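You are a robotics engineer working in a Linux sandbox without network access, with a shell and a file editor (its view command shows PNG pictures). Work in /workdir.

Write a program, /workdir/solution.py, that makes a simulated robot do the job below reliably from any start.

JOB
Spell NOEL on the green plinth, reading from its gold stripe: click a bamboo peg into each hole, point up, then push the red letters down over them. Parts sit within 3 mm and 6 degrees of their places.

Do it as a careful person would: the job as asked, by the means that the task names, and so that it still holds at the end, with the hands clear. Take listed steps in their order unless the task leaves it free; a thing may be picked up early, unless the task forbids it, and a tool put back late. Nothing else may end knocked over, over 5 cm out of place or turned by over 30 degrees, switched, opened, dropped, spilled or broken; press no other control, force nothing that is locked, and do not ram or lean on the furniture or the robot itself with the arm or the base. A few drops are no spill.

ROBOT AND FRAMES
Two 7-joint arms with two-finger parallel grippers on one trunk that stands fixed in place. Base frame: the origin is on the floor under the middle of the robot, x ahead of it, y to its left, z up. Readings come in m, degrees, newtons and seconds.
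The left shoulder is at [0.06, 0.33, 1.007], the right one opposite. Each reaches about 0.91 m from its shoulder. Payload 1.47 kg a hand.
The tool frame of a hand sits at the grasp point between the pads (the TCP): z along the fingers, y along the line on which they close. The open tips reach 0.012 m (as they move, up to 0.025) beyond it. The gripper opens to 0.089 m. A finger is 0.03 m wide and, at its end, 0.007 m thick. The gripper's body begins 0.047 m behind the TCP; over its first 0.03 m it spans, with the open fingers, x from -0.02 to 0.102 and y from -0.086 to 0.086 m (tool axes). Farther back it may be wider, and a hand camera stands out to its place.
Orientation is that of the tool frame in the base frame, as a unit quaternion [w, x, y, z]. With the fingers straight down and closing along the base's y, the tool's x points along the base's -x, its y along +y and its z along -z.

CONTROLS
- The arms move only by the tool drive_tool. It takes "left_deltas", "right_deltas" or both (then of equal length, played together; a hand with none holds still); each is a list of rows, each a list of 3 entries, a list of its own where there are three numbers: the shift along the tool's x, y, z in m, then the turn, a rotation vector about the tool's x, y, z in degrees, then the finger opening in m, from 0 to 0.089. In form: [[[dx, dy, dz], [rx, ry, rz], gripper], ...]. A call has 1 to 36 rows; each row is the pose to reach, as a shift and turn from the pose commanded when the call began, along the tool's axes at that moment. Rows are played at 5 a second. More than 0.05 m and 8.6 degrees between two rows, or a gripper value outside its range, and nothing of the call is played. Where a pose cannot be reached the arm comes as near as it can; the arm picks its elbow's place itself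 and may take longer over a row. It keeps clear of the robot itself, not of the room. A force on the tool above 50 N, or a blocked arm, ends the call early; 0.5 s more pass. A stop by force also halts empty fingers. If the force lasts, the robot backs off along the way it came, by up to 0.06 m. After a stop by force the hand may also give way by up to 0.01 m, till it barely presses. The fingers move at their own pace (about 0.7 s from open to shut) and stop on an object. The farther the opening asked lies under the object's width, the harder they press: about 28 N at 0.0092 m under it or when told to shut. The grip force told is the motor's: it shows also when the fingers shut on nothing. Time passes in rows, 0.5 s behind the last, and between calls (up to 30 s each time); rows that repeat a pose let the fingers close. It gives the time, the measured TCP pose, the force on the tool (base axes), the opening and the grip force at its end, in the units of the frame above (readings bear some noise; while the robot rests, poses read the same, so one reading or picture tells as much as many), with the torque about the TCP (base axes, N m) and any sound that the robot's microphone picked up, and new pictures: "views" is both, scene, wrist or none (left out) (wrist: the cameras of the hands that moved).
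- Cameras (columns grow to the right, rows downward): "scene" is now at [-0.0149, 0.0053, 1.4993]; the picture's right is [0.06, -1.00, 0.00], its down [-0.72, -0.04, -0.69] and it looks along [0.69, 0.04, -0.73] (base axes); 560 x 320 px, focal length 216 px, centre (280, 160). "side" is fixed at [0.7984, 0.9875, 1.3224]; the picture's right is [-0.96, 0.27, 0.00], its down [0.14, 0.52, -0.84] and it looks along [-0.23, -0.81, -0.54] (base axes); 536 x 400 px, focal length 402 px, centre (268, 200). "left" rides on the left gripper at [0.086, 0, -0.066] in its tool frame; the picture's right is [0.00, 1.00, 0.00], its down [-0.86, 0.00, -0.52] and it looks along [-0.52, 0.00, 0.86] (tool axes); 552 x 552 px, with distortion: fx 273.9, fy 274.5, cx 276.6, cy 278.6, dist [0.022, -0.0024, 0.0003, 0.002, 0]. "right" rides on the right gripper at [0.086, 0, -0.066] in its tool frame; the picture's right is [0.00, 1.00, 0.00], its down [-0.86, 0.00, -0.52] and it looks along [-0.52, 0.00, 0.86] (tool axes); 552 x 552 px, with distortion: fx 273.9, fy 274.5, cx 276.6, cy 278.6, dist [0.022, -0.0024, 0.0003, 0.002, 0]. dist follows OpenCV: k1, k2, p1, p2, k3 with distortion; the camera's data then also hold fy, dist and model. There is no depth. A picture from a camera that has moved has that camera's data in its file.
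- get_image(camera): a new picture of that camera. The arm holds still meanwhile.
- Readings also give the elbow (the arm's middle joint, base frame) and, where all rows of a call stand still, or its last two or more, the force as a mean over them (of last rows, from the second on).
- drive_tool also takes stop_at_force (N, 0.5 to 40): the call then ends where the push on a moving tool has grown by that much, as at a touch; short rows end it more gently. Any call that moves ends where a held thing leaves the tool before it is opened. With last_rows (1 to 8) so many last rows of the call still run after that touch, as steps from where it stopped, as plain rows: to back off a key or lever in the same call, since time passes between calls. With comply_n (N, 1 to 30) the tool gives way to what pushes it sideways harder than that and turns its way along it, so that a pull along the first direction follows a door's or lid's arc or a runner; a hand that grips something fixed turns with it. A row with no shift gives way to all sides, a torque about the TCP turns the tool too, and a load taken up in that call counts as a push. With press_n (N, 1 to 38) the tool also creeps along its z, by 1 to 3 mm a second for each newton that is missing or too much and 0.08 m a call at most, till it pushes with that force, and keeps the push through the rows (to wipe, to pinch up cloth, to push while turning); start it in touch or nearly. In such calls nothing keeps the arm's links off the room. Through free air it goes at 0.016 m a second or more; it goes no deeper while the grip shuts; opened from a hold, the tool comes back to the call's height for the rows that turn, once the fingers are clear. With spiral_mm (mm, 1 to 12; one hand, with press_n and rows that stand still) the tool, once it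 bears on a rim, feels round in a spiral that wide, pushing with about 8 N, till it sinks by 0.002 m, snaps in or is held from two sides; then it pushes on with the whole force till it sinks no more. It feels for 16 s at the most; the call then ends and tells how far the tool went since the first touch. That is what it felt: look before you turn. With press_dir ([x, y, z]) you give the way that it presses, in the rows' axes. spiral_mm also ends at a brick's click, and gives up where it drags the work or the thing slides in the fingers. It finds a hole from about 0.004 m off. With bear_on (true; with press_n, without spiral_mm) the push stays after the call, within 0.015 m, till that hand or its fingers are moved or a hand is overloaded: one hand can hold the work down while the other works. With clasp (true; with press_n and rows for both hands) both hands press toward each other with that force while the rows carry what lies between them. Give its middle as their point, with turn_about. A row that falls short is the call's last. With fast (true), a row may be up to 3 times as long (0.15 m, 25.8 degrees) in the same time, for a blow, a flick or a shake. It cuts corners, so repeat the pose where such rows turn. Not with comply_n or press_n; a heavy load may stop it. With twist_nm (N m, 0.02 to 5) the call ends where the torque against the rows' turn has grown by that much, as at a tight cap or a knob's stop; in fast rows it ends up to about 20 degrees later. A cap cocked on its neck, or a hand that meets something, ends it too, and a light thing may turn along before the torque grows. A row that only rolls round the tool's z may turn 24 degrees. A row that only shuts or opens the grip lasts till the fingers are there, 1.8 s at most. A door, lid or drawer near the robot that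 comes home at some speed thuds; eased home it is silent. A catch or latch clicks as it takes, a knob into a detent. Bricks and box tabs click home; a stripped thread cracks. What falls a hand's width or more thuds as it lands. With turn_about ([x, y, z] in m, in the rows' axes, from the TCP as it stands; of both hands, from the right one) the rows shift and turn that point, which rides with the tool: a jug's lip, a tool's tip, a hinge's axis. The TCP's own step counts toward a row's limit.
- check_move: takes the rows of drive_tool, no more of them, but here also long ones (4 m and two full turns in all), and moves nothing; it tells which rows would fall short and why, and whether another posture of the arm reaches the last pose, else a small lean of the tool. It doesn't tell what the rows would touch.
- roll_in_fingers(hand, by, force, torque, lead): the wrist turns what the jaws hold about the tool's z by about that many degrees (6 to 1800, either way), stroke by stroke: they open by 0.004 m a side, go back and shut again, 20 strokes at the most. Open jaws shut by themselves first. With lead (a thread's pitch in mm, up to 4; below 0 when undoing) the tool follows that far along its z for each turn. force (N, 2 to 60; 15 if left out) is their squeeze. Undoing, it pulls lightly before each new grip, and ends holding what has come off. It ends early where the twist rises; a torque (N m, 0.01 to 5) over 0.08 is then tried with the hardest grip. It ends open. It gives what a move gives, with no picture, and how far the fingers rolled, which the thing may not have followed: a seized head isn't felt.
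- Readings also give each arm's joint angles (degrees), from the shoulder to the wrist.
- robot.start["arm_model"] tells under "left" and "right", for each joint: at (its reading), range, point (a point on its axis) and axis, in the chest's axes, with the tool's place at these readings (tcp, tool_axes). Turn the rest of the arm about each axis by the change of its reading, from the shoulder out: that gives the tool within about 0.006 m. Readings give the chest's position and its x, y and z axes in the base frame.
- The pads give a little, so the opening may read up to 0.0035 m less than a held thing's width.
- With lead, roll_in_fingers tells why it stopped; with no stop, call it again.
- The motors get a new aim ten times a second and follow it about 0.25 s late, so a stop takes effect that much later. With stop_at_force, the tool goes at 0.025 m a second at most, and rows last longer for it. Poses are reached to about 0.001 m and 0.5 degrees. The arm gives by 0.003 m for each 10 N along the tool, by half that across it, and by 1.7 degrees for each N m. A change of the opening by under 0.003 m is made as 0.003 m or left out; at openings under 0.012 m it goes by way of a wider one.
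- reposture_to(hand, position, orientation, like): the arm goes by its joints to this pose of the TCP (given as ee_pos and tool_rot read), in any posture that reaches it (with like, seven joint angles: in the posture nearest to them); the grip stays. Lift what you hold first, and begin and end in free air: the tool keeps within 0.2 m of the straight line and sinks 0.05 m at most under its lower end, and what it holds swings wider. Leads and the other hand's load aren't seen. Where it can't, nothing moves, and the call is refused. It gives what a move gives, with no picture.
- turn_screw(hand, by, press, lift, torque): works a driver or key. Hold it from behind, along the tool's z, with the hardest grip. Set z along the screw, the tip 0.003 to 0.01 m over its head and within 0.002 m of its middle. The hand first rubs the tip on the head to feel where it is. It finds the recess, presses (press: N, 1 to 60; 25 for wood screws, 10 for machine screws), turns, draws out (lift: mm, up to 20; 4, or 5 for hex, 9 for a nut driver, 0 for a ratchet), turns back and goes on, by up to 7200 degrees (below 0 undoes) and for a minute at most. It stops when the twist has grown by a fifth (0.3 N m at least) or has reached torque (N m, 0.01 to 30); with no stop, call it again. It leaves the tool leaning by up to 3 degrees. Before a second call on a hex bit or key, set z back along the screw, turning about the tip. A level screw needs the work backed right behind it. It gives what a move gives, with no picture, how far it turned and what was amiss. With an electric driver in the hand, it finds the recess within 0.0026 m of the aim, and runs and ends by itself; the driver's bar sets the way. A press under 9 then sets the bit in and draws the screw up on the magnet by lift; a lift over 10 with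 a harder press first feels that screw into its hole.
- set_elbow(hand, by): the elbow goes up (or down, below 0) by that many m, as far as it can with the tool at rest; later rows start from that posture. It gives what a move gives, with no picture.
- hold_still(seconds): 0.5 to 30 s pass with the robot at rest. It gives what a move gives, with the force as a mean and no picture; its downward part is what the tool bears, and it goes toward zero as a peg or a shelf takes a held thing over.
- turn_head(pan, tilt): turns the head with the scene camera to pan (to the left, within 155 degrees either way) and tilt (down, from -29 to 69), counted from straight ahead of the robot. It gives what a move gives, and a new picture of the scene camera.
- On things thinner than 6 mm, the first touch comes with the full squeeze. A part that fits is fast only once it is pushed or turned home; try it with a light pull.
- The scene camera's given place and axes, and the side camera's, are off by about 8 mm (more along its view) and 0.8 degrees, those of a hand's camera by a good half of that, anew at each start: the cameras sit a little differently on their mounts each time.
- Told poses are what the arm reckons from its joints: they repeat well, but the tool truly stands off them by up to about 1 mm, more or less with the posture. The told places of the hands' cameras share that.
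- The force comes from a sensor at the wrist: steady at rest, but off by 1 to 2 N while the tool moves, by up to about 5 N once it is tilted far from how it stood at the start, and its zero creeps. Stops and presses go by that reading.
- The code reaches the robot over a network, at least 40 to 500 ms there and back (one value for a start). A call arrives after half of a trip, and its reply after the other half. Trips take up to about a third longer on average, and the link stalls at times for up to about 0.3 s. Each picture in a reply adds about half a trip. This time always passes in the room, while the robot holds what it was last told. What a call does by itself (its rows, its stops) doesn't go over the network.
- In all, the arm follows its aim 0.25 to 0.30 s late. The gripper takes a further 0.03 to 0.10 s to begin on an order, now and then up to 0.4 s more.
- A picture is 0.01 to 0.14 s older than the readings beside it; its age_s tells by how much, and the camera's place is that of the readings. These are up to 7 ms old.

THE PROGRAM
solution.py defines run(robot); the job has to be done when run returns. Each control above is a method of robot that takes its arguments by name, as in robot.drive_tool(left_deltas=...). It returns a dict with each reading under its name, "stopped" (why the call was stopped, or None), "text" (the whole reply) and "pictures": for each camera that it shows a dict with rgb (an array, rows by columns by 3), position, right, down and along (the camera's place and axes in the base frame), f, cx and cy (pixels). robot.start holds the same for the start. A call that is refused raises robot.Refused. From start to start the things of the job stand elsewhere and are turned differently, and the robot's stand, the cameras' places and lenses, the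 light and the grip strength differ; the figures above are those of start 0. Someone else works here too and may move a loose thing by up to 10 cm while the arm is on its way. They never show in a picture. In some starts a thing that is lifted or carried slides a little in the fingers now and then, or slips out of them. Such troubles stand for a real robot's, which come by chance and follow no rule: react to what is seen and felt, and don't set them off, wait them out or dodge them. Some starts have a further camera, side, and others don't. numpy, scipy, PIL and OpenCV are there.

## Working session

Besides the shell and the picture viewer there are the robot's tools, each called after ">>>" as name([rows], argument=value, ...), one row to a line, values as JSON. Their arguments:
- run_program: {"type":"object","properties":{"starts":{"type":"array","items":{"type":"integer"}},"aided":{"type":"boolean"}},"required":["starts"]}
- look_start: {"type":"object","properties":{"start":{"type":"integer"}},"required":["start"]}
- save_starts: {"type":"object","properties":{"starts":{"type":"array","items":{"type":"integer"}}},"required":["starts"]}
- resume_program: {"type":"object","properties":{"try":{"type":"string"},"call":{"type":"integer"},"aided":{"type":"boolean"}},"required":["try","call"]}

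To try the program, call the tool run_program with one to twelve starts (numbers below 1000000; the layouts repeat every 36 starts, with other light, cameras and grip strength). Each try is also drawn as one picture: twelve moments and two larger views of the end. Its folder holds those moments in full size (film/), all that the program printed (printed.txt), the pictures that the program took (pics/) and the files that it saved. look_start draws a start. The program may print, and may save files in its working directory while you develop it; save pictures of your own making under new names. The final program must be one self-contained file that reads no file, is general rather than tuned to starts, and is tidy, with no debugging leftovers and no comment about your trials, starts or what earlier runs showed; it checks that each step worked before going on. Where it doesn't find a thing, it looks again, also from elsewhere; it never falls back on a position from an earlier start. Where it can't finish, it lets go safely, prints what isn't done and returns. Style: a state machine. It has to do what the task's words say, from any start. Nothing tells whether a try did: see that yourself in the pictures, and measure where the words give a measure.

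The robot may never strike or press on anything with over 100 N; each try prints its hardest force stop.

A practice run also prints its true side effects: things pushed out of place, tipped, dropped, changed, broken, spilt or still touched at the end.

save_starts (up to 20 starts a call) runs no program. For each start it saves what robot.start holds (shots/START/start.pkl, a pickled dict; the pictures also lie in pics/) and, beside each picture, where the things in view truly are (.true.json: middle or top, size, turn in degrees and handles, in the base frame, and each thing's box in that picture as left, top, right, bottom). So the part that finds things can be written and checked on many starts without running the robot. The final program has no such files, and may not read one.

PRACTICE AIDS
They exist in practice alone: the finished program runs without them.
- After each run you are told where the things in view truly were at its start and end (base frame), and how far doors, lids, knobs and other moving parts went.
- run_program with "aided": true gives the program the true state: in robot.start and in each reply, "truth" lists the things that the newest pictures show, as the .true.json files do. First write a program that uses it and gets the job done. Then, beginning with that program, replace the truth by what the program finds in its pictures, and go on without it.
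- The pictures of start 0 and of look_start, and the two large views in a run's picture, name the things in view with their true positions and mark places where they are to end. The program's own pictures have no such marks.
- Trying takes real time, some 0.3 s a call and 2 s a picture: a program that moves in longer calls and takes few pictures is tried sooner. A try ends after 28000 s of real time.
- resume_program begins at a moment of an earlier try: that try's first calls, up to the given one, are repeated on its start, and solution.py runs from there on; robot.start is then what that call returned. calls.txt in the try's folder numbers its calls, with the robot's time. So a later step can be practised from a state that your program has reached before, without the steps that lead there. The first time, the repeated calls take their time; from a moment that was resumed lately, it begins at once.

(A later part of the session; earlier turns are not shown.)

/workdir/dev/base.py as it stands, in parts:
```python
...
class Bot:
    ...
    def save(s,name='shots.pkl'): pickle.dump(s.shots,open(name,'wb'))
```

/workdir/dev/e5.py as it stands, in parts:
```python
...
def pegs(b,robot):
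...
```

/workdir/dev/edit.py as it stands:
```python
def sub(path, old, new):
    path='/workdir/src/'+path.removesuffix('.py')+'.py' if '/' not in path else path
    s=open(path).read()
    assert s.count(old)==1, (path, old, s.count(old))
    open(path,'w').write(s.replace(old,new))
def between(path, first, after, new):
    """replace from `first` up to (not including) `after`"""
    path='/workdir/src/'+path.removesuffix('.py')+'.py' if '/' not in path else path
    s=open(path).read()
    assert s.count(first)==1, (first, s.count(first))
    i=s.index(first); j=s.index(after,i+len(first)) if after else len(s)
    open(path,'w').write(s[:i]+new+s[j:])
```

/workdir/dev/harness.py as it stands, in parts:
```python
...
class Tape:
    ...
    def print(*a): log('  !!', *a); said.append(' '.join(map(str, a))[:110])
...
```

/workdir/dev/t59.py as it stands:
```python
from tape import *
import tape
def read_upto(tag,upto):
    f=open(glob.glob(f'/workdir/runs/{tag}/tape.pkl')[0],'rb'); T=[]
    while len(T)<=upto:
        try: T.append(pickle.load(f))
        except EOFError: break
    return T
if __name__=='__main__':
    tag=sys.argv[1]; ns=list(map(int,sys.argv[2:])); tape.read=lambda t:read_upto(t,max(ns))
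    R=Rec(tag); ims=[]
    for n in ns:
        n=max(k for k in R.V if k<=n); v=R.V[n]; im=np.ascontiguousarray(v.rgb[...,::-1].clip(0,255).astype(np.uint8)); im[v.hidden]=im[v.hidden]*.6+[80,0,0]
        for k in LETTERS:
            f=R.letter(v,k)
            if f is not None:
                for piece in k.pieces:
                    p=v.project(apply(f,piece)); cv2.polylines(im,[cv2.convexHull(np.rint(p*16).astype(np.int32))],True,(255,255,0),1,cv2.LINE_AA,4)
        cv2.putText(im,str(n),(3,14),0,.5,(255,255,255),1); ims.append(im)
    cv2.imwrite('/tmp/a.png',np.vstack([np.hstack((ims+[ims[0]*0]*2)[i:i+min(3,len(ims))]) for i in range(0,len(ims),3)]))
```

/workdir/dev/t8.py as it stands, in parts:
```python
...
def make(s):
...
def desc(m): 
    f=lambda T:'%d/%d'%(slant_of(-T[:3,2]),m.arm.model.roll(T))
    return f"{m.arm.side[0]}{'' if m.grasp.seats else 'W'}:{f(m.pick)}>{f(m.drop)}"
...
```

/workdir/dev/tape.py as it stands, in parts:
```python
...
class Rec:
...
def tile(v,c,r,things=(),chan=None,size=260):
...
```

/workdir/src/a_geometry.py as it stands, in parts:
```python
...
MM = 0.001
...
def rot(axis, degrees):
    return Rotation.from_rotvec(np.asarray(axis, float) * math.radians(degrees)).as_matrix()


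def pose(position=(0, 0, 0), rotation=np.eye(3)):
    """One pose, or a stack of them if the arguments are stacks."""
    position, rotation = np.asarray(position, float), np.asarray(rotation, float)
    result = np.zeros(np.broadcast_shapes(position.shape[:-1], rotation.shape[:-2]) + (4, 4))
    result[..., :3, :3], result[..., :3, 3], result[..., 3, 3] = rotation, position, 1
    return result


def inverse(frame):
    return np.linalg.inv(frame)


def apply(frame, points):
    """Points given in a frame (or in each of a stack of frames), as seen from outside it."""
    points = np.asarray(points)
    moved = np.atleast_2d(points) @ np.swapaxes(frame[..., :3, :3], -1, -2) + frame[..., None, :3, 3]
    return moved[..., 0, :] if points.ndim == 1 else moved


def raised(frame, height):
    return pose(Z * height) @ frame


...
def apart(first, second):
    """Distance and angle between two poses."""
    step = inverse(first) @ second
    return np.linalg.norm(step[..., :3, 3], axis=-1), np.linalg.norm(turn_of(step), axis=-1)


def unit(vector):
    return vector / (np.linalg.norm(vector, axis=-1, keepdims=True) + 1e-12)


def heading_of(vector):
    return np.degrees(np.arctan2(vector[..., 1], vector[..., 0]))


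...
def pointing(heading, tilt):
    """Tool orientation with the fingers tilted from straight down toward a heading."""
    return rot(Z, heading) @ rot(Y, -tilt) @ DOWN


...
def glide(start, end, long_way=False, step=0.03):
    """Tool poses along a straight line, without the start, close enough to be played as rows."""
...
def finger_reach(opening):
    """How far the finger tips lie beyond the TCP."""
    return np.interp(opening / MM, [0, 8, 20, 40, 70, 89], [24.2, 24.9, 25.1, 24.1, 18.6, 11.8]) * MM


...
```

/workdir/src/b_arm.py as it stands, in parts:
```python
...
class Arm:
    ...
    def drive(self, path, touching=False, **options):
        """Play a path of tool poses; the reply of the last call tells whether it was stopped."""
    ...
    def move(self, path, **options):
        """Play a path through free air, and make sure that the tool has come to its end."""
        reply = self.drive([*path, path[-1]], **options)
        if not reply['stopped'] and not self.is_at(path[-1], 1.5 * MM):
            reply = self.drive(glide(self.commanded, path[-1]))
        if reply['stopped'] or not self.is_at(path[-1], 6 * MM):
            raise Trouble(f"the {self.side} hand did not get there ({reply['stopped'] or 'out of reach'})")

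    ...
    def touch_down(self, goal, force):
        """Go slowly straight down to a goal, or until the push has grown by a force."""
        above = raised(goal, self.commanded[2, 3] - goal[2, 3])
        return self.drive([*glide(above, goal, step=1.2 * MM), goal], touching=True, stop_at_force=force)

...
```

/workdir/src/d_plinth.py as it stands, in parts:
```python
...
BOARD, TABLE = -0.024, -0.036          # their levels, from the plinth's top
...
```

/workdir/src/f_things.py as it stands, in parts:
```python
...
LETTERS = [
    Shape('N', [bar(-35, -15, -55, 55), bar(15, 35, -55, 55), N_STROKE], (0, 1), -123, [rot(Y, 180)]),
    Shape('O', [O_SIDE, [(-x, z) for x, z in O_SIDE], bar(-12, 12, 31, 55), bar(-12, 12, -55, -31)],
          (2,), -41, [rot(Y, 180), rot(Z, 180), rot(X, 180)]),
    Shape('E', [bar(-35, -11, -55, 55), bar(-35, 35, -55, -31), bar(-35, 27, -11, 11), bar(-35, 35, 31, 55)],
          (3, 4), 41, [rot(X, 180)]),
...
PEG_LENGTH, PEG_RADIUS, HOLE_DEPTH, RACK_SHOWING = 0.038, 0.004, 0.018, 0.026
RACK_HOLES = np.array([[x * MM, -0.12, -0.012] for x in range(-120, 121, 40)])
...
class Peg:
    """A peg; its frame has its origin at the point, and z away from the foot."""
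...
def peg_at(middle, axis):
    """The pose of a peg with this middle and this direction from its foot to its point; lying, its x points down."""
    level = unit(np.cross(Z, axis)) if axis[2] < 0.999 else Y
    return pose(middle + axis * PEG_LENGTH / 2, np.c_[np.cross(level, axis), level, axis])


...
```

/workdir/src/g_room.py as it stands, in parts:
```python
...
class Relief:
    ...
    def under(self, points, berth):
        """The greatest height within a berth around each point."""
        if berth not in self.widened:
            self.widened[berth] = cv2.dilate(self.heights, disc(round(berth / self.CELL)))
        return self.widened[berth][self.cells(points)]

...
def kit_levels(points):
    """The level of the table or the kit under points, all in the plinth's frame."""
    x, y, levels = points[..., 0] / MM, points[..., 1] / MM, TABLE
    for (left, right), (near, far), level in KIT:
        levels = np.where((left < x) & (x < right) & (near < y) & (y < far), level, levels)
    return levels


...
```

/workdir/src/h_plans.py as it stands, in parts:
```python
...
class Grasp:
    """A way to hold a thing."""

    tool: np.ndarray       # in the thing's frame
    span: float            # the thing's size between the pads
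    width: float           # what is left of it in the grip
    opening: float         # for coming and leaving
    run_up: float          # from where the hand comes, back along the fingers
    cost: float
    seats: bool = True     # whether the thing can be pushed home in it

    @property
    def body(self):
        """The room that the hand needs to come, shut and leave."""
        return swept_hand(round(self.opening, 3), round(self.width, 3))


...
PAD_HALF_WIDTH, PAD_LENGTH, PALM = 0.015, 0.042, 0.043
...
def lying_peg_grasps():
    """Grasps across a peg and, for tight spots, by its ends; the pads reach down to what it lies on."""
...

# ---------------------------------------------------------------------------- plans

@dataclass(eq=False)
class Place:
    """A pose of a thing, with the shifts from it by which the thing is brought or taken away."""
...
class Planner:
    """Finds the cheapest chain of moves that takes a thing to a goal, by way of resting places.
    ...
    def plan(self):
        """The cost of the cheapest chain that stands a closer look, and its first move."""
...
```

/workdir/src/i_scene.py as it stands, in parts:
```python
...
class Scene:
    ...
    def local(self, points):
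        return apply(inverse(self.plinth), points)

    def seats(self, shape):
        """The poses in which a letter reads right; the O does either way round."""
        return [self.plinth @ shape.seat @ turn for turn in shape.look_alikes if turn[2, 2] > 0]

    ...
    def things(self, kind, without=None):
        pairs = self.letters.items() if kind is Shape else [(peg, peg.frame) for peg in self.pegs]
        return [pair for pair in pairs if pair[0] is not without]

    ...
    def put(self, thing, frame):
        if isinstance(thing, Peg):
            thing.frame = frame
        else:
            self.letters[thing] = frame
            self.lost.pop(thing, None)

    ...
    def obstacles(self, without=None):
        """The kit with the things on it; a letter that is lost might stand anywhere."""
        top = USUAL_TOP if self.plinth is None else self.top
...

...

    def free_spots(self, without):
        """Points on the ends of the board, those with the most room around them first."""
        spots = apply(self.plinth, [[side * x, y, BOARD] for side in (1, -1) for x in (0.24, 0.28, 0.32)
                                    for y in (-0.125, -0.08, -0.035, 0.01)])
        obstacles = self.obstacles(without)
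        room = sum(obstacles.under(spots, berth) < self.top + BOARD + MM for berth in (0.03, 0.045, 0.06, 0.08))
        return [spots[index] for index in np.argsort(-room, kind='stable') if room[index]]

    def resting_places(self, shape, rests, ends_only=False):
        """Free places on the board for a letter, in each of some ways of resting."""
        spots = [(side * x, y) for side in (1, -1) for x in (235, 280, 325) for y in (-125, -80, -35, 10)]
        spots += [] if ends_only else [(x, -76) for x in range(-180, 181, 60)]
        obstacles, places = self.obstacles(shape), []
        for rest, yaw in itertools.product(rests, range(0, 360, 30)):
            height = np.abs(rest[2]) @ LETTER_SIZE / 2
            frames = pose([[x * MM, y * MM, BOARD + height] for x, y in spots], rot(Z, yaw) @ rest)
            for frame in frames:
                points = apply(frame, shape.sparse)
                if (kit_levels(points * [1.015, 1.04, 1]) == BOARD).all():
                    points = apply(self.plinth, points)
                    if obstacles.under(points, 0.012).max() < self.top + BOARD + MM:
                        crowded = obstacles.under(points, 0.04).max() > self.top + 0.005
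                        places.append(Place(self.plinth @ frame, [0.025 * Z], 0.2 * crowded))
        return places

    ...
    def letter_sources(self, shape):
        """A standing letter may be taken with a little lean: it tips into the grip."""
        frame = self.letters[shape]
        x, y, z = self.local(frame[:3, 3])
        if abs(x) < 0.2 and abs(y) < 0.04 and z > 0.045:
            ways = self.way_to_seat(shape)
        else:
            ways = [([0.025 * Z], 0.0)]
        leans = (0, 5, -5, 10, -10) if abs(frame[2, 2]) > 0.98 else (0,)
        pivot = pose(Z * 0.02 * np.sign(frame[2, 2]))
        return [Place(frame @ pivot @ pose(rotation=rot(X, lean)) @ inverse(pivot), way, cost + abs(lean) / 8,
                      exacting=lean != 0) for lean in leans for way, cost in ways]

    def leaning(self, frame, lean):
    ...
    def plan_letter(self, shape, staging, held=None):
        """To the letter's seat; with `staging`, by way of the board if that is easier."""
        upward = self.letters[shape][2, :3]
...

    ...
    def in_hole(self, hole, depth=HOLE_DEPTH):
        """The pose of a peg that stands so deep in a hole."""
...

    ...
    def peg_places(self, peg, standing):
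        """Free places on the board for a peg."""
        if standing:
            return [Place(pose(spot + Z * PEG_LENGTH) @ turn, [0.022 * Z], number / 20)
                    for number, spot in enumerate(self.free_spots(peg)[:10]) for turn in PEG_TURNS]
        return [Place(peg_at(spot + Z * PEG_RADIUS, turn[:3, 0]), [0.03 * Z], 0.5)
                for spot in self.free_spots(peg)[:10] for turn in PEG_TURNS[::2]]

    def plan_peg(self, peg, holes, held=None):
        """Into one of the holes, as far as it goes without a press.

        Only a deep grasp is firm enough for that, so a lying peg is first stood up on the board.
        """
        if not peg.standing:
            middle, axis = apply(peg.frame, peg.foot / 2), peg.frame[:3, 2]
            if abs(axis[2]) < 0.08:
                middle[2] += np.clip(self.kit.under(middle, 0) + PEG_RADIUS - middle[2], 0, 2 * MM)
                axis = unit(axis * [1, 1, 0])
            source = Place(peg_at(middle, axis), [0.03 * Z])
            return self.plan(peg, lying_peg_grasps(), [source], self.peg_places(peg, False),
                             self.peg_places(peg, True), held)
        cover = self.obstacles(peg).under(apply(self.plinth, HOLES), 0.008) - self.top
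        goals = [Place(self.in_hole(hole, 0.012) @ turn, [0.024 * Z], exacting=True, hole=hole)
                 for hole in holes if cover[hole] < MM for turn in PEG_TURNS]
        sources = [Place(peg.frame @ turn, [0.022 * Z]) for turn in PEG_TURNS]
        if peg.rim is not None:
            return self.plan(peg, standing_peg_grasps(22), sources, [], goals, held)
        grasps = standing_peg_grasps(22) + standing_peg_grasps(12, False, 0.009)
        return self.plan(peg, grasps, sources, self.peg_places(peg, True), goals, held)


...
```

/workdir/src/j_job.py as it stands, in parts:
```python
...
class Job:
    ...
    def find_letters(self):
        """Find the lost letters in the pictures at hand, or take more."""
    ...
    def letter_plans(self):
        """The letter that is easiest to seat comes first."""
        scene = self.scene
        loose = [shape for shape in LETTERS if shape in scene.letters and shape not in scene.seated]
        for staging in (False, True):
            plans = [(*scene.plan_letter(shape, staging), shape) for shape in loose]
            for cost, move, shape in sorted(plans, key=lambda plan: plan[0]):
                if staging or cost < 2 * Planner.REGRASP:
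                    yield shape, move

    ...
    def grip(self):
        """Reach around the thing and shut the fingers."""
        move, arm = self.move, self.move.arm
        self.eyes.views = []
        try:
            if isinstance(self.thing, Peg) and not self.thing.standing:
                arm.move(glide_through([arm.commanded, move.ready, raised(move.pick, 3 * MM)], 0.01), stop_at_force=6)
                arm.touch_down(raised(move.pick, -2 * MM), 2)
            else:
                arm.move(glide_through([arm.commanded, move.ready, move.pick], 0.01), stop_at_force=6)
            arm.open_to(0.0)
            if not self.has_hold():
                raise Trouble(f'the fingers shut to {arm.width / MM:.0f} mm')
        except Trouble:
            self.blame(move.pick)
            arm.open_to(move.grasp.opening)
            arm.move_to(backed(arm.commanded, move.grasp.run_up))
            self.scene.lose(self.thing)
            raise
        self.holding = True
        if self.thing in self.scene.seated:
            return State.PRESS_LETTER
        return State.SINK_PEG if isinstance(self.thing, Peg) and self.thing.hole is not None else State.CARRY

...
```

```bash
cd /workdir/dev && cat > t64.py <<'E'
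from t8 import *
def sample_case(rng):
    s=int(rng.integers(36)); k=int(rng.integers(7)); sc=make(s)
    sc.pegs=[Peg(sc.in_hole(i),.776,i) for i in range(k)]+[Peg(sc.plinth@pose(h+Z*.026),.764) for h in RACK_HOLES[k+1:]]
    ob=sc.obstacles()
    while True:
        c=np.array([RACK_HOLES[k,0]+rng.normal()*.05,rng.uniform(-.175,.10),0]); ax=rot(Z,rng.uniform(0,360))@X
        c[2]=kit_levels(c)+.004
        pts=c+np.linspace(-.019,.019,9)[:,None]*ax
        if (ob.under(apply(sc.plinth,pts),.004)<sc.top+c[2]-.003).all(): break
    p=Peg(peg_at(apply(sc.plinth,c),sc.plinth[:3,:3]@ax)); sc.pegs.append(p)
    return s,k,sc,p,c,ax
if __name__=='__main__':
  for seed in eval(sys.argv[1]):
    rng=np.random.default_rng(seed); s,k,sc,p,c,ax=sample_case(rng)
    t0=time.time(); cost,m=sc.plan_peg(p,[k]); note=''
    if not m:
        for kk in LETTERS: sc.letters.pop(kk)
        cost,m=sc.plan_peg(p,[k]); note='CLEARED'
    print(seed,'s',s,'k',k,(c*1e3).round().astype(int).tolist(),'%.0f'%heading_of(ax),note,'FAIL' if not m else '%.1f %s %s'%(cost,desc(m),'stand' if m.target.frame[2,2]>.9 else 'lay'),'%.1fs'%(time.time()-t0),flush=True)
E
(python3 t64.py 'range(0,80)' > /tmp/m1.txt &  python3 t64.py 'range(80,160)' > /tmp/m2.txt; wait); cat /tmp/m1.txt /tmp/m2.txt | grep -c .; cat /tmp/m1.txt /tmp/m2.txt | grep -E "FAIL|CLEARED"
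```

```text
160
3 s 29 k 0 [-248, 45, -20] -150 CLEARED 3.6 lW:50/-91>39/-92 stand 2.1s
7 s 34 k 4 [17, 65, -32] 2 CLEARED FAIL 1.8s
27 s 0 k 4 [83, 42, -20] 4 CLEARED FAIL 1.7s
53 s 27 k 0 [-160, -84, -20] -24 CLEARED 3.3 lW:50/102>39/114 stand 1.7s
69 s 1 k 4 [-40, 50, -20] -164 CLEARED FAIL 1.6s
86 s 34 k 4 [0, 43, -20] -15 CLEARED FAIL 1.7s
100 s 27 k 5 [94, -96, -20] 15 CLEARED FAIL 1.8s
110 s 21 k 6 [127, 21, 4] -179 CLEARED 11.0 rW:30/-21>30/-10 lay 5.6s
```

```bash
cd /workdir/dev && cat > p.py <<'E'
from edit import *
sub('h_plans','''    seats: bool = True     # whether the thing can be pushed home in it
''','''    seats: bool = True     # whether the thing can be pushed home in it
    sidle: float = 0.0     # how far the open hand then feels its way along the tool's x
''')
sub('h_plans','''# ---------------------------------------------------------------------------- plans
''','''def wall_grasps(frame, plinth):
    """For a peg that lies against a wall of the kit: upright fingers sidle up to that wall and shut along it."""
    grasps = []
    for heading, side, sidle in itertools.product((0, 90, 180, 270), (1, -1), (3 * MM, 6 * MM)):
        turn = frame[:3, :3].T @ plinth[:3, :3] @ pointing(heading, 0)
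        across, between, _ = np.abs(Peg.foot @ turn)
        if across < 0.027:
            aside = side * (across / 2 + 3 * MM - PAD_HALF_WIDTH - sidle)
            tool = pose(Peg.foot / 2 + turn @ [aside, 0, 3.3 * MM - finger_reach(0.02)], turn)
            grasps.append(Grasp(tool, PEG_LENGTH, 2 * PEG_RADIUS, between + 0.014, 0.035, 4.0, False, side * sidle))
    return grasps


# ---------------------------------------------------------------------------- plans
''')
sub('i_scene','''            return self.plan(peg, lying_peg_grasps(), [source], self.peg_places(peg, False),
                             self.peg_places(peg, True), held)
''','''            return self.plan(peg, lying_peg_grasps() + wall_grasps(source.frame, self.plinth), [source],
                             self.peg_places(peg, False), self.peg_places(peg, True), held)
''')
sub('j_job','''                arm.touch_down(raised(move.pick, -2 * MM), 2)
''','''                if move.grasp.sidle:
                    wall = arm.commanded @ pose(X * move.grasp.sidle)
                    arm.drive([*glide(arm.commanded, wall, step=MM), wall], touching=True, stop_at_force=2)
                arm.touch_down(raised(arm.commanded, -5 * MM), 2)
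''')
sub('i_scene','''        """A standing letter may be taken with a little lean: it tips into the grip."""''','''        """A letter that stands on an edge may be taken with a lean: it tips into the grip."""''')
sub('i_scene','''        leans = (0, 5, -5, 10, -10) if abs(frame[2, 2]) > 0.98 else (0,)
        pivot = pose(Z * 0.02 * np.sign(frame[2, 2]))
        return [Place(frame @ pivot @ pose(rotation=rot(X, lean)) @ inverse(pivot), way, cost + abs(lean) / 8,
                      exacting=lean != 0) for lean in leans for way, cost in ways]
''','''        leans = (0, 5, -5, 10, -10, 20, -20, 30, -30) if abs(frame[2, 1]) < 0.3 else (0,)
        pivot, edge = pose(frame[:3, 3] + 0.02 * Z), unit(np.cross(frame[:3, 1], Z))
        return [Place(pivot @ pose(rotation=rot(edge, lean)) @ inverse(pivot) @ frame, way,
                      cost + abs(lean) / 8 + 3 * (abs(lean) > 10), exacting=lean != 0)
                for lean in leans for way, cost in ways]
''')
sub('j_job','''        """The letter that is easiest to seat comes first."""
        scene = self.scene
        loose = [shape for shape in LETTERS if shape in scene.letters and shape not in scene.seated]
        for staging in (False, True):
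            plans = [(*scene.plan_letter(shape, staging), shape) for shape in loose]
''','''        """The letter that is easiest to seat comes first; before it, any that seated letters would hem in."""
        scene = self.scene
        loose = [shape for shape in LETTERS if shape in scene.letters and shape not in scene.seated]
        near = [shape for shape in loose if (np.abs(scene.local(scene.letters[shape][:3, 3])[:2]) < [0.2, 0.11]).all()]
        for shapes, staging in itertools.product((near, [shape for shape in loose if shape not in near]), (False, True)):
            plans = [(*scene.plan_letter(shape, staging), shape) for shape in shapes]
''')
E
python3 p.py; cat > t65.py <<'E'
from t8 import *
for seed in eval(sys.argv[1]):
    rng=np.random.default_rng(seed); s=int(rng.integers(36)); k=int(rng.integers(7)); sc=make(s)
    sc.pegs=[Peg(sc.in_hole(i),.776,i) for i in range(k)]+[Peg(sc.plinth@pose(h+Z*.026),.764) for h in RACK_HOLES[k+1:]]
    ob=sc.obstacles()
    while True:
        wall,side=[(-.030,-1),(-.030,-1),(-.105,1),(-.135,-1),(.030,1),(.06,1)][rng.integers(6)]
        a=rng.choice([0,rng.uniform(-70,70)])+180*rng.integers(2); ax=rot(Z,a)@X
        c=np.array([RACK_HOLES[k,0]+rng.normal()*.05,wall+side*(.004*abs(ax[0])+.019*abs(ax[1])+rng.uniform(0,.003)),0]); c[2]=kit_levels(c)+.004
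        pts=c+np.linspace(-.019,.019,9)[:,None]*ax
        if (ob.under(apply(sc.plinth,pts),0)<sc.top+c[2]-.003).all(): break
    p=Peg(peg_at(apply(sc.plinth,c),sc.plinth[:3,:3]@ax)); sc.pegs.append(p)
    t0=time.time(); cost,m=sc.plan_peg(p,[k]); note=''
    if not m:
        for kk in LETTERS: sc.letters.pop(kk)
        cost,m=sc.plan_peg(p,[k]); note='CLEARED'
    print(seed,'s',s,'x %.3f'%sc.plinth[0,3],'k',k,(c*1e3).round().astype(int).tolist(),'%.0f'%a,note,'FAIL' if not m else '%.1f %s %s'%(cost,desc(m),'WALL' if m.grasp.sidle else ''),'%.1fs'%(time.time()-t0),flush=True)
E
(python3 t65.py 'range(0,50)' > /tmp/m1.txt &  python3 t65.py 'range(50,100)' > /tmp/m2.txt; wait); cat /tmp/m1.txt /tmp/m2.txt | grep -c WALL; cat /tmp/m1.txt /tmp/m2.txt | grep -E "FAIL"
```

```text
19
16 s 19 x 0.745 k 3 [91, 34, -20] 180 CLEARED FAIL 1.6s
27 s 0 x 0.745 k 4 [83, -36, -20] 180 CLEARED FAIL 1.5s
44 s 24 x 0.745 k 0 [-79, 37, -20] 0 CLEARED FAIL 1.6s
49 s 1 x 0.745 k 2 [-34, 69, -32] 165 CLEARED FAIL 1.7s
52 s 34 x 0.745 k 4 [56, -38, -20] 183 CLEARED FAIL 1.7s
55 s 34 x 0.745 k 5 [18, 47, -20] 141 CLEARED FAIL 1.7s
61 s 15 x 0.695 k 2 [13, 44, -20] 204 CLEARED FAIL 1.6s
86 s 34 x 0.745 k 4 [0, -36, -20] 0 CLEARED FAIL 1.7s
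99 s 34 x 0.745 k 3 [-88, 36, -20] 182 CLEARED FAIL 1.6s
```

```bash
cd /workdir/dev && cat > t66.py <<'E'
from t8 import *
def case(s,k,c,a):
    sc=make(s); sc.pegs=[Peg(sc.in_hole(i),.776,i) for i in range(k)]+[Peg(sc.plinth@pose(h+Z*.026),.764) for h in RACK_HOLES[k+1:]]
    for kk in LETTERS: sc.letters.pop(kk)
    p=Peg(peg_at(apply(sc.plinth,np.array(c)*MM),sc.plinth[:3,:3]@rot(Z,a)@X)); sc.pegs.append(p)
    planners=[]; P0=Planner.plan
    def plan(self): planners.append((self,self.costs.copy())); return P0(self)
    Planner.plan=plan; cost,m=sc.plan_peg(p,[k]); Planner.plan=P0
    pl,c0=planners[0]; print(s,c,a,cost,'rehearsed',len(pl.rehearsed),sum(v is not None for v in pl.rehearsed.values()))
    for i,g in enumerate(pl.grasps):
        if g.sidle:
            pts=apply(pl.tools[0,i],g.body); hit=pts[pts[:,2]<pl.obstacles.under(pts,2*MM)+.4*MM]
            print('   ',round(g.sidle*1e3),c0[:,0,i].round(1),pl.costs[:,0,i].round(1),len(hit),(sc.local(hit[:2])*1e3).round().tolist() if len(hit) else '')
case(34,4,[0,-36,-20],0); case(15,2,[13,44,-20],204)
E
python3 t66.py
```

```text
34 [0, -36, -20] 0 inf rehearsed 0 0
    3 [3.4 inf] [inf inf] 216 [[-4.0, -6.0, -2.0], [-4.0, -6.0, -9.0]]
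    6 [3.5 inf] [inf inf] 220 [[-4.0, -3.0, -2.0], [-4.0, -3.0, -9.0]]
    -3 [2.7 inf] [3.7 inf] 0 
    -6 [2.7 inf] [3.7 inf] 0 
    3 [2.7 inf] [3.7 inf] 0 
    6 [2.7 inf] [3.7 inf] 0 
    -3 [3.4 inf] [inf inf] 216 [[4.0, -30.0, -2.0], [4.0, -30.0, -9.0]]
    -6 [3.5 inf] [inf inf] 220 [[4.0, -27.0, -2.0], [4.0, -27.0, -9.0]]
15 [13, 44, -20] 204 inf rehearsed 0 0
    3 [inf inf] [inf inf] 0 
    6 [inf inf] [inf inf] 0 
    -3 [inf inf] [inf inf] 84 [[9.0, 28.0, -2.0], [9.0, 28.0, -9.0]]
    -6 [inf inf] [inf inf] 116 [[9.0, 31.0, -2.0], [9.0, 31.0, -9.0]]
    3 [inf inf] [inf inf] 84 [[17.0, 22.0, -2.0], [17.0, 22.0, -9.0]]
    6 [inf inf] [inf inf] 116 [[17.0, 19.0, -2.0], [17.0, 19.0, -9.0]]
    -3 [inf inf] [inf inf] 0 
    -6 [inf inf] [inf inf] 0 
```

```bash
cd /workdir/dev && cat > p.py <<'E'
from edit import *
between('i_scene','    def free_spots','    def resting_places','''    def free_spots(self, without):
        """A few points on each end of the board, those with the most room around them first."""
        obstacles, ranked = self.obstacles(without), []
        for side in (1, -1):
            spots = apply(self.plinth, [[side * x, y, BOARD] for x in (0.24, 0.28, 0.32)
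                                        for y in (-0.125, -0.08, -0.035, 0.01)])
            room = sum(obstacles.under(spots, berth) < self.top + BOARD + MM for berth in (0.03, 0.045, 0.06, 0.08))
            ranked += sorted(zip(-room, range(len(spots)), spots))[:6]
        return [spot for room, _, spot in sorted(ranked, key=lambda entry: entry[:2]) if room]

''')
sub('i_scene','enumerate(self.free_spots(peg)[:10])','enumerate(self.free_spots(peg))')
sub('i_scene','for spot in self.free_spots(peg)[:10] for','for spot in self.free_spots(peg) for')
E
python3 p.py; (python3 t65.py 'range(0,50)' > /tmp/m1.txt &  python3 t65.py 'range(50,100)' > /tmp/m2.txt; wait); cat /tmp/m1.txt /tmp/m2.txt | grep -c WALL; cat /tmp/m1.txt /tmp/m2.txt | grep -E "FAIL"
cat > t67.py <<'E'
from t8 import *
sc=make(11); sc.pegs=[Peg(sc.in_hole(i),.776,i) for i in range(7) if i!=5]; ax=rot(Z,-119)@X
p=Peg(peg_at(apply(sc.plinth,np.array([90.3,-53.7,-20])*MM)-ax*.019,ax)); sc.pegs.append(p); c,m=sc.plan_peg(p,[5]); print(c,m and (desc(m),m.grasp.sidle))
sc=make(17); sc.pegs=[Peg(sc.in_hole(i),.776,i) for i in range(7)]
N,O,E_,L=LETTERS
for k in (O,E_): sc.put(k,sc.seats(k)[0]); sc.seated.add(k)
for fl in (90,-90):
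  for yaw in (-58,122):
    sc.put(L,pose([.58,.077,.787],rot(Z,yaw)@rot(Y,fl))); t0=time.time(); c,m=sc.plan_letter(L,True); print(fl,yaw,c,m and (desc(m),apart(m.source.frame,sc.letters[L])),time.time()-t0)
E
python3 t67.py
```

```text
20
16 s 19 x 0.745 k 3 [91, 34, -20] 180 CLEARED FAIL 1.8s
27 s 0 x 0.745 k 4 [83, -36, -20] 180 CLEARED FAIL 1.7s
44 s 24 x 0.745 k 0 [-79, 37, -20] 0 CLEARED FAIL 1.8s
49 s 1 x 0.745 k 2 [-34, 69, -32] 165 CLEARED FAIL 1.7s
55 s 34 x 0.745 k 5 [18, 47, -20] 141 CLEARED FAIL 1.8s
61 s 15 x 0.695 k 2 [13, 44, -20] 204 CLEARED FAIL 1.7s
99 s 34 x 0.745 k 3 [-88, 36, -20] 182 CLEARED FAIL 1.7s
12.448243670633744 ('lW:0/29>0/30', 0.006)
90 -58 7.484096424009533 ('l:0/145>0/124', (np.float64(1.1443916996305594e-16), np.float64(2.6021034864136797e-15))) 3.9456255435943604
90 122 5.245525785207464 ('l:44/124>45/72', (np.float64(0.0), np.float64(1.5902773407317584e-15))) 0.7049975395202637
-90 -58 5.290605861873165 ('r:45/-112>45/-95', (np.float64(0.0017447754946116516), np.float64(4.9999999999949996))) 0.45526766777038574
-90 122 5.7609452726998445 ('l:0/145>0/93', (np.float64(2.7755575615628914e-17), np.float64(1.5902773407317584e-15))) 0.7582821846008301
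```

```bash
cd /workdir/dev && grep -A14 "FORCED DROP L" ../runs/031_start17/log.txt | cut -c1-130; cat > t68.py <<'E'
from t59 import *
from t8 import make,desc
tape.read=lambda t:read_upto(t,310)
R=Rec('031_start17'); V=[v for n,v in R.V.items() if 296<n<=310]; print([v.n for v in V])
sc=make(17); sc.pegs=[Peg(sc.in_hole(i),.776,i) for i in range(7)]; N,O,E_,L=LETTERS
for k in (O,E_): sc.put(k,sc.seats(k)[0]); sc.seated.add(k)
mid=sc.plinth[:3,3]
sure,d=find_letters(V,[L],sc.things(Shape,L),mid+[-.25,-.65,TABLE],mid+[.28,.65,.14],.776)
f={**d,**sure}[L]; print((inverse(sc.plinth)@f).round(3)); sc.put(L,f); np.save('/tmp/L.npy',f)
c,m=sc.plan_letter(L,True); print(c,m and (desc(m),apart(m.source.frame,sc.letters[L])))
cv2.imwrite('/tmp/a.png',np.hstack([tile(v,f[:3,3],.13,[(L,f,(255,255,0))],size=360) for v in V[:3]]))
E
python3 t68.py
```

```text
  !! FORCED DROP L 44 52
  !! CARRY: forced drop
528s [296] RECOVER
528s [296] PUT_AWAY
528s [296] CHOOSE
528s [296] FIND_LETTERS
    O [-41.0, 0.0, 55.0] err [-0.4, 0.5, 0.3] yaw -90/101.0 tilt 0/0
    E [41.0, 0.0, 55.0] err [0.8, 0.5, 0.3] yaw -90/-90.0 tilt 0/0
    N [342.2, -92.3, 30.9] err [0.3, -0.0, 0.1] yaw 85/85.0 tilt 0/0
539s [304] CHOOSE
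539s [304] FIND_LETTERS
    O [-41.0, 0.0, 55.0] err [-0.4, 0.5, 0.3] yaw -90/101.0 tilt 0/0
    E [41.0, 0.0, 55.0] err [0.8, 0.5, 0.3] yaw -90/-90.0 tilt 0/0
    N [342.2, -92.3, 30.9] err [0.3, -0.0, 0.1] yaw 85/85.0 tilt 0/0
    L [-47.7, -64.2, 11.5] err [1.3, 1.0, 0.8] yaw 173/-60.0 tilt 90/90
[300, 302, 304, 308]
[[ 0.     0.05  -0.999 -0.048]
 [-0.001  0.999  0.05  -0.063]
 [ 1.     0.001  0.     0.011]
 [ 0.     0.     0.     1.   ]]
12.691431097137752 ('l:30/-54>0/6', (np.float64(0.010352761804090903), np.float64(29.999999999969994)))
```

View /tmp/a.png

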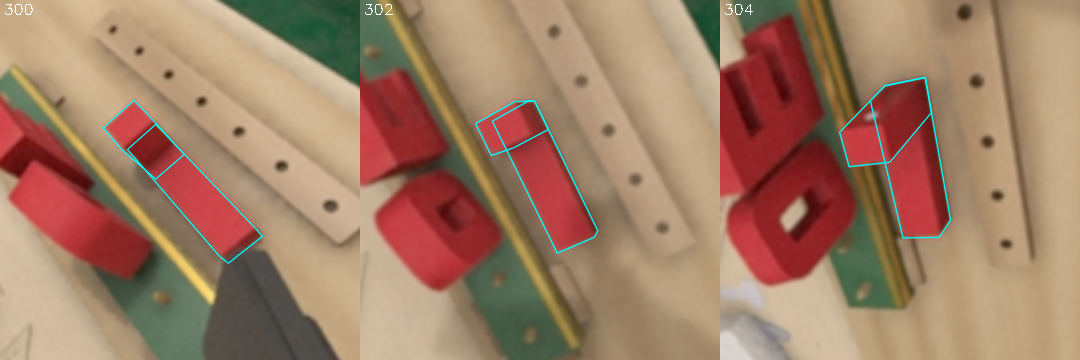

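```bash
cd /workdir; ls; wc -l src/*.py; cd dev; timeout 560 python3 t8.py 'range(0,12)' 2>&1 | tail -30
```

```text
__pycache__
backup
build.sh
dev
dump.py
mont.py
pics
runs
shots
solution.py
src
start0
v
   171 src/a_geometry.py
   226 src/b_arm.py
   148 src/c_view.py
   106 src/d_plinth.py
   130 src/e_solids.py
   309 src/f_things.py
   139 src/g_room.py
   299 src/h_plans.py
   289 src/i_scene.py
   664 src/j_job.py
  2481 total
0 pegs 0.5s 0.6l 0.3l 0.3l 0.3l 0.5l 1.0l FAIL | 0 7.9s N1.9^0 O1.9^0 E7.4r:14/-13>75/-102* E2.9^5 L9.7lW:0/-94>0/-97* L7.3lW:44/-110>45/-93* L3.1^0
1 pegs 0.3s 0.6l 0.3l 0.4l 0.8l 1.2l 0.6r 0.3r | 1 2.9s O2.0^0 E2.9^0 N4.5rW:0/-81>0/-102* N2.2^0 L5.6lW:0/-125>0/-54* L3.3^0
2 pegs 0.4s 0.5l 0.4l 0.3l 0.3l 0.6l 0.3l 0.4l | 2 1.6s E0.8^0 O1.0^0 N1.5^0 L2.5^0
3 pegs 0.4s 0.5l 0.3l 0.3l 0.3l 0.6l 0.3l 0.3l | 3 1.3s E1.0^0 O1.0^0 N1.8^0 L2.0^0
4 pegs 0.6s 0.6l 0.3l 0.3l 0.3l 0.6l 0.3l 1.4l | 4 1.5s O1.0^0 N1.1^0 E1.2^0 L1.4^0
5 pegs 0.4s 0.6l 0.3l 0.4l 0.4l 0.8l 0.9r 0.4r | 5 4.6s O1.5^0 N4.3rW:0/-96>0/-17* N1.6^0 L5.8l:0/126>0/93* L3.4^0 E7.7rW:30/60>59/90* E3.4^0
6 pegs 0.7s 0.5l 0.3l 0.5l 0.6l 0.6l 1.6l 0.7l | 6 1.4s O1.0^0 N1.2^0 L1.5^0 E1.7^0
7 pegs 0.5s 0.5l 0.5l 0.5l 0.4l 0.6l 0.5l 0.4l | 7 1.5s O0.9^0 N1.2^0 L1.2^0 E1.1^0
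8 pegs 0.4s 0.5l 0.3l 0.3l 0.3l 0.5l 0.3l 0.3l | 8 1.6s N1.0^0 O1.5^0 E1.4^0 L1.5^0
9 pegs 0.4s 0.5l 0.3l 0.3l 0.3l 0.5l 0.5r 0.3r | 9 2.4s O1.3^0 N1.3^0 E1.6^0 L4.4lW:15/-87>15/-137* L1.5^0
10 pegs 0.4s 0.7l 0.3l 0.3l 0.3l 0.5l 0.3l 0.4l | 10 3.0s E1.1^0 L1.1^0 O5.6lW:30/22>59/70* O1.1^0 N8.9rW:15/-23>15/-86* N5.0rW:44/-66>45/-79* N1.4^0
11 pegs 0.8s 0.5l 0.3l 0.6l 1.5l 4.7l:0/29>0/-19 4.8r:0/-62>0/-115 0.4r | 11 4.3s O0.7^0 E1.9^0 N4.0rW:15/38>15/-31* N1.1^0 L4.4lW:15/53>15/39* L1.5^0
```

```bash
cd /workdir/dev; cat t8.py; timeout 560 python3 t8.py 'range(12,36)' 2>&1 | tail -30
```

```text
from lib import *
def make(s):
    rd=dict(start(s)); arms=[Arm(None,rd,h) for h in('left','right')]; sc=Scene(arms); sc.set_plinth(true_plinth(s)); th,_=truth(s)
    sc.clutter=Relief(0).plus([apply(sc.plinth,CL)])
    for k in LETTERS:
        t=th['tall letter '+k.name.lower()]; z=t['centre'][2]
        rest=np.eye(3) if z>.8 else (rot(Y,90*FL) if z>.77 else rot(X,90*FL))
        sc.put(k,pose(t['centre'],rot(Z,t['yaw'])@rest))
    sc.pegs=[Peg(sc.plinth@pose(h+Z*.026),.764) for h in RACK_HOLES]
    return sc
CL=np.load('dev/cl.npy'); FL=1
def desc(m): 
    f=lambda T:'%d/%d'%(slant_of(-T[:3,2]),m.arm.model.roll(T))
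    return f"{m.arm.side[0]}{'' if m.grasp.seats else 'W'}:{f(m.pick)}>{f(m.drop)}"
def do(sc,m):
    m.arm.commanded=m.path[-1]; m.arm.readings[m.arm.side+'_joint angles']=np.degrees(m.trail[-1]).tolist()
if __name__=='__main__':
  FL=int(sys.argv[2]) if len(sys.argv)>2 else 1
  for s in eval(sys.argv[1]):
    sc=make(s); out=[]; t0=time.time()
    if FL==1:
      for i,p in enumerate(sc.pegs):
        c,m=sc.plan_peg(p,[i])
        if m: p.frame,p.hole,p.rim=m.target.frame,i,.776; do(sc,m); out.append(f"{c:.1f}{desc(m) if c>3 else m.arm.side[0]}")
        else: out.append('FAIL')
      print(s,'pegs %.1fs'%(time.time()-t0),*out,end=' | ')
    for i,p in enumerate(sc.pegs): p.frame,p.rim=sc.plinth@pose(HOLES[i]+Z*.02),.776
    out=[]; t0=time.time()
    for n in range(12):
        todo=[k for k in LETTERS if k not in sc.seated]
        if not todo: break
        pl=[(*sc.plan_letter(k,False),k) for k in todo]; c,m,k=min(pl,key=lambda p:p[0])
        if c>=4: pl=[(*sc.plan_letter(k,True),k) for k in todo]; c,m,k=min(pl,key=lambda p:p[0])
        if not m: out.append('FAIL '+''.join(k.name for k in todo)); break
        do(sc,m); out.append(f"{k.name}{c:.1f}"+(desc(m) if c>4 else '')+(f"^{slant_of(m.target.frame[:3,2]):.0f}" if m.target.home else '*'))
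        if m.target.home: sc.seated.add(k); sc.put(k,sc.seats(k)[0])
        else: sc.put(k,m.target.frame)
    print(s,'%.1fs'%(time.time()-t0),*out,flush=True)
12 pegs 0.6s 2.1l 0.7l 0.4l 0.4l 0.7l 0.5r 0.3r | 12 3.0s O0.9^0 N1.2^0 L3.2^0 E5.7rW:30/113>59/104* E1.4^0
13 pegs 0.7s 0.9l 1.3l 0.4l 0.3l 0.5l 0.3l 0.3l | 13 1.5s O0.8^0 L1.2^0 E3.3^0 N5.4rW:29/-107>59/-98* N1.4^0
14 pegs 0.4s 0.5l 0.3l 0.3l 0.3l 0.6l 0.3l 0.4l | 14 1.6s E0.8^0 N1.4^0 O1.4^0 L2.3^0
15 pegs 0.3s 0.5l 0.3l 0.3l 0.3l 0.5l 0.5l 0.6r | 15 2.4s O1.1^0 E1.4^0 L3.2^0 N3.8* N1.4^0
16 pegs 0.4s 0.5l 0.3l 0.3l 0.3l 0.5l 0.3l 0.3l | 16 1.5s L1.2^0 O1.2^0 N1.4^0 E1.6^0
17 pegs 0.4s 0.5l 0.3l 0.3l 0.3l 0.6l 0.3l 0.3l | 17 1.5s E1.0^0 O1.4^0 L1.8^0 N2.6^0
18 pegs 0.9s 0.7l 0.3l 0.3l 0.3l 0.7l 0.7l 0.9r | 18 1.4s O0.9^0 N1.2^0 L1.2^0 E1.2^0
19 pegs 0.6s 2.1l 1.9l 0.8l 0.4l 0.9l 0.8r 0.4r | 19 2.2s O1.4^0 E2.7^0 N2.7^0 L6.1lW:15/12>15/46* L2.7^0
20 pegs 0.4s 0.5l 0.3l 0.3l 0.3l 0.6l 0.3l 0.3l | 20 1.6s O1.2^0 E1.4^0 N1.5^0 L1.7^0
21 pegs 0.6s 1.0l 1.0l 0.9l 1.1l 2.9l 3.9r:15/-27>14/-4 3.7r:15/-23>14/-1 | 21 6.7s O4.7l:30/79>30/-83^5 N6.5rW:0/-12>0/48* N4.2l:30/15>30/-87^5 E9.4r:15/74>15/87* E6.8r:29/74>31/-100^10 L8.3l:0/-78>0/-115* L6.1r:45/-153>45/-91^5
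22 pegs 0.4s 0.5l 0.3l 0.3l 0.3l 0.6l 0.3l 0.3l | 22 2.4s L1.4^0 E1.5^0 N3.4^0 O10.6lW:15/-7>15/90* O4.6lW:44/69>45/72* O1.0^0
23 pegs 0.6s 1.8l 0.4l 0.4l 0.4l 0.6l 0.4l 0.5r | 23 1.5s O0.8^0 E1.2^0 N1.3^0 L2.8^0
24 pegs 0.6s 0.7l 0.5l 2.4l 1.3l 1.4l 0.6l 0.9r | 24 2.7s O1.3^0 L1.9^0 E4.7r:45/139>45/-103^5 N5.0rW:15/-141>15/39* N1.9^0
25 pegs 0.5s 0.5l 0.3l 0.3l 0.3l 0.5l 0.3l 0.4l | 25 2.8s L1.5^0 N1.6^0 O3.7^0 E6.6rW:14/-102>75/-110* E1.3^0
26 pegs 0.5s 0.5l 0.3l 0.3l 0.3l 0.6l 0.5l 2.0r | 26 1.8s N1.5^0 L2.3^0 E2.9^5 O5.8lW:30/-4>59/76* O1.3^0
27 pegs 0.8s 1.2l 1.4l 0.8l 0.4l 0.8l 0.6r 0.3r | 27 2.1s O0.8^0 N2.1^0 E3.1^5 L4.3l:15/-51>15/-56* L1.5^0
28 pegs 0.5s 0.8l 0.3l 0.3l 0.4l 0.7l 0.3l 0.3l | 28 1.5s O0.8^0 L1.4^0 N1.4^0 E3.9^5
29 pegs 0.4s 0.5l 0.3l 0.3l 0.3l 0.6l 0.3l 0.3l | 29 1.3s O1.0^0 E1.7^0 N3.3^0 L3.2^0
30 pegs 0.4s 0.6l 0.3l 0.3l 0.3l 0.5l 0.3l 0.5l | 30 1.8s O2.1^0 L2.1^0 N2.6^0 E4.2r:0/-131>0/-112* E2.1^0
31 pegs 0.7s 1.1l 3.7l:0/32>0/28 3.7l:0/-7>0/-11 0.6l 0.8l 0.5l 0.5l | 31 2.2s O0.7^0 E1.6^0 L3.4^0 N3.9* N1.5^0
32 pegs 0.8s 0.5l 0.3l 0.3l 1.0l 2.2r 1.2r 0.6r | 32 3.1s E2.4^0 N4.0^0 L4.0lW:0/-105>0/-150* L1.2^0 O5.3lW:44/99>45/98* O1.4^0
33 pegs 0.8s 4.5l:0/-164>0/-139 1.7l 0.5l 0.3l 0.7l 0.3l 0.3l | 33 1.4s O0.6^0 E1.5^0 N1.6^0 L1.8^0
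34 pegs 0.7s 0.5l 0.3l 0.4l 1.1l 5.5l:42/46>42/-82 3.7r:15/0>14/-10 FAIL | 34 3.2s O1.7^0 N2.4^0 L5.7l:15/15>15/11* L2.5^0 E5.9l:15/-51>14/-63* E3.5^5
35 pegs 0.4s 0.5l 0.3l 0.3l 0.3l 0.6l 0.3l 0.3l | 35 6.8s E1.4^0 N1.7^0 L2.5^0 O7.0lW:0/-103>0/-87* O4.5lW:44/-106>45/-92* O1.0^0
```

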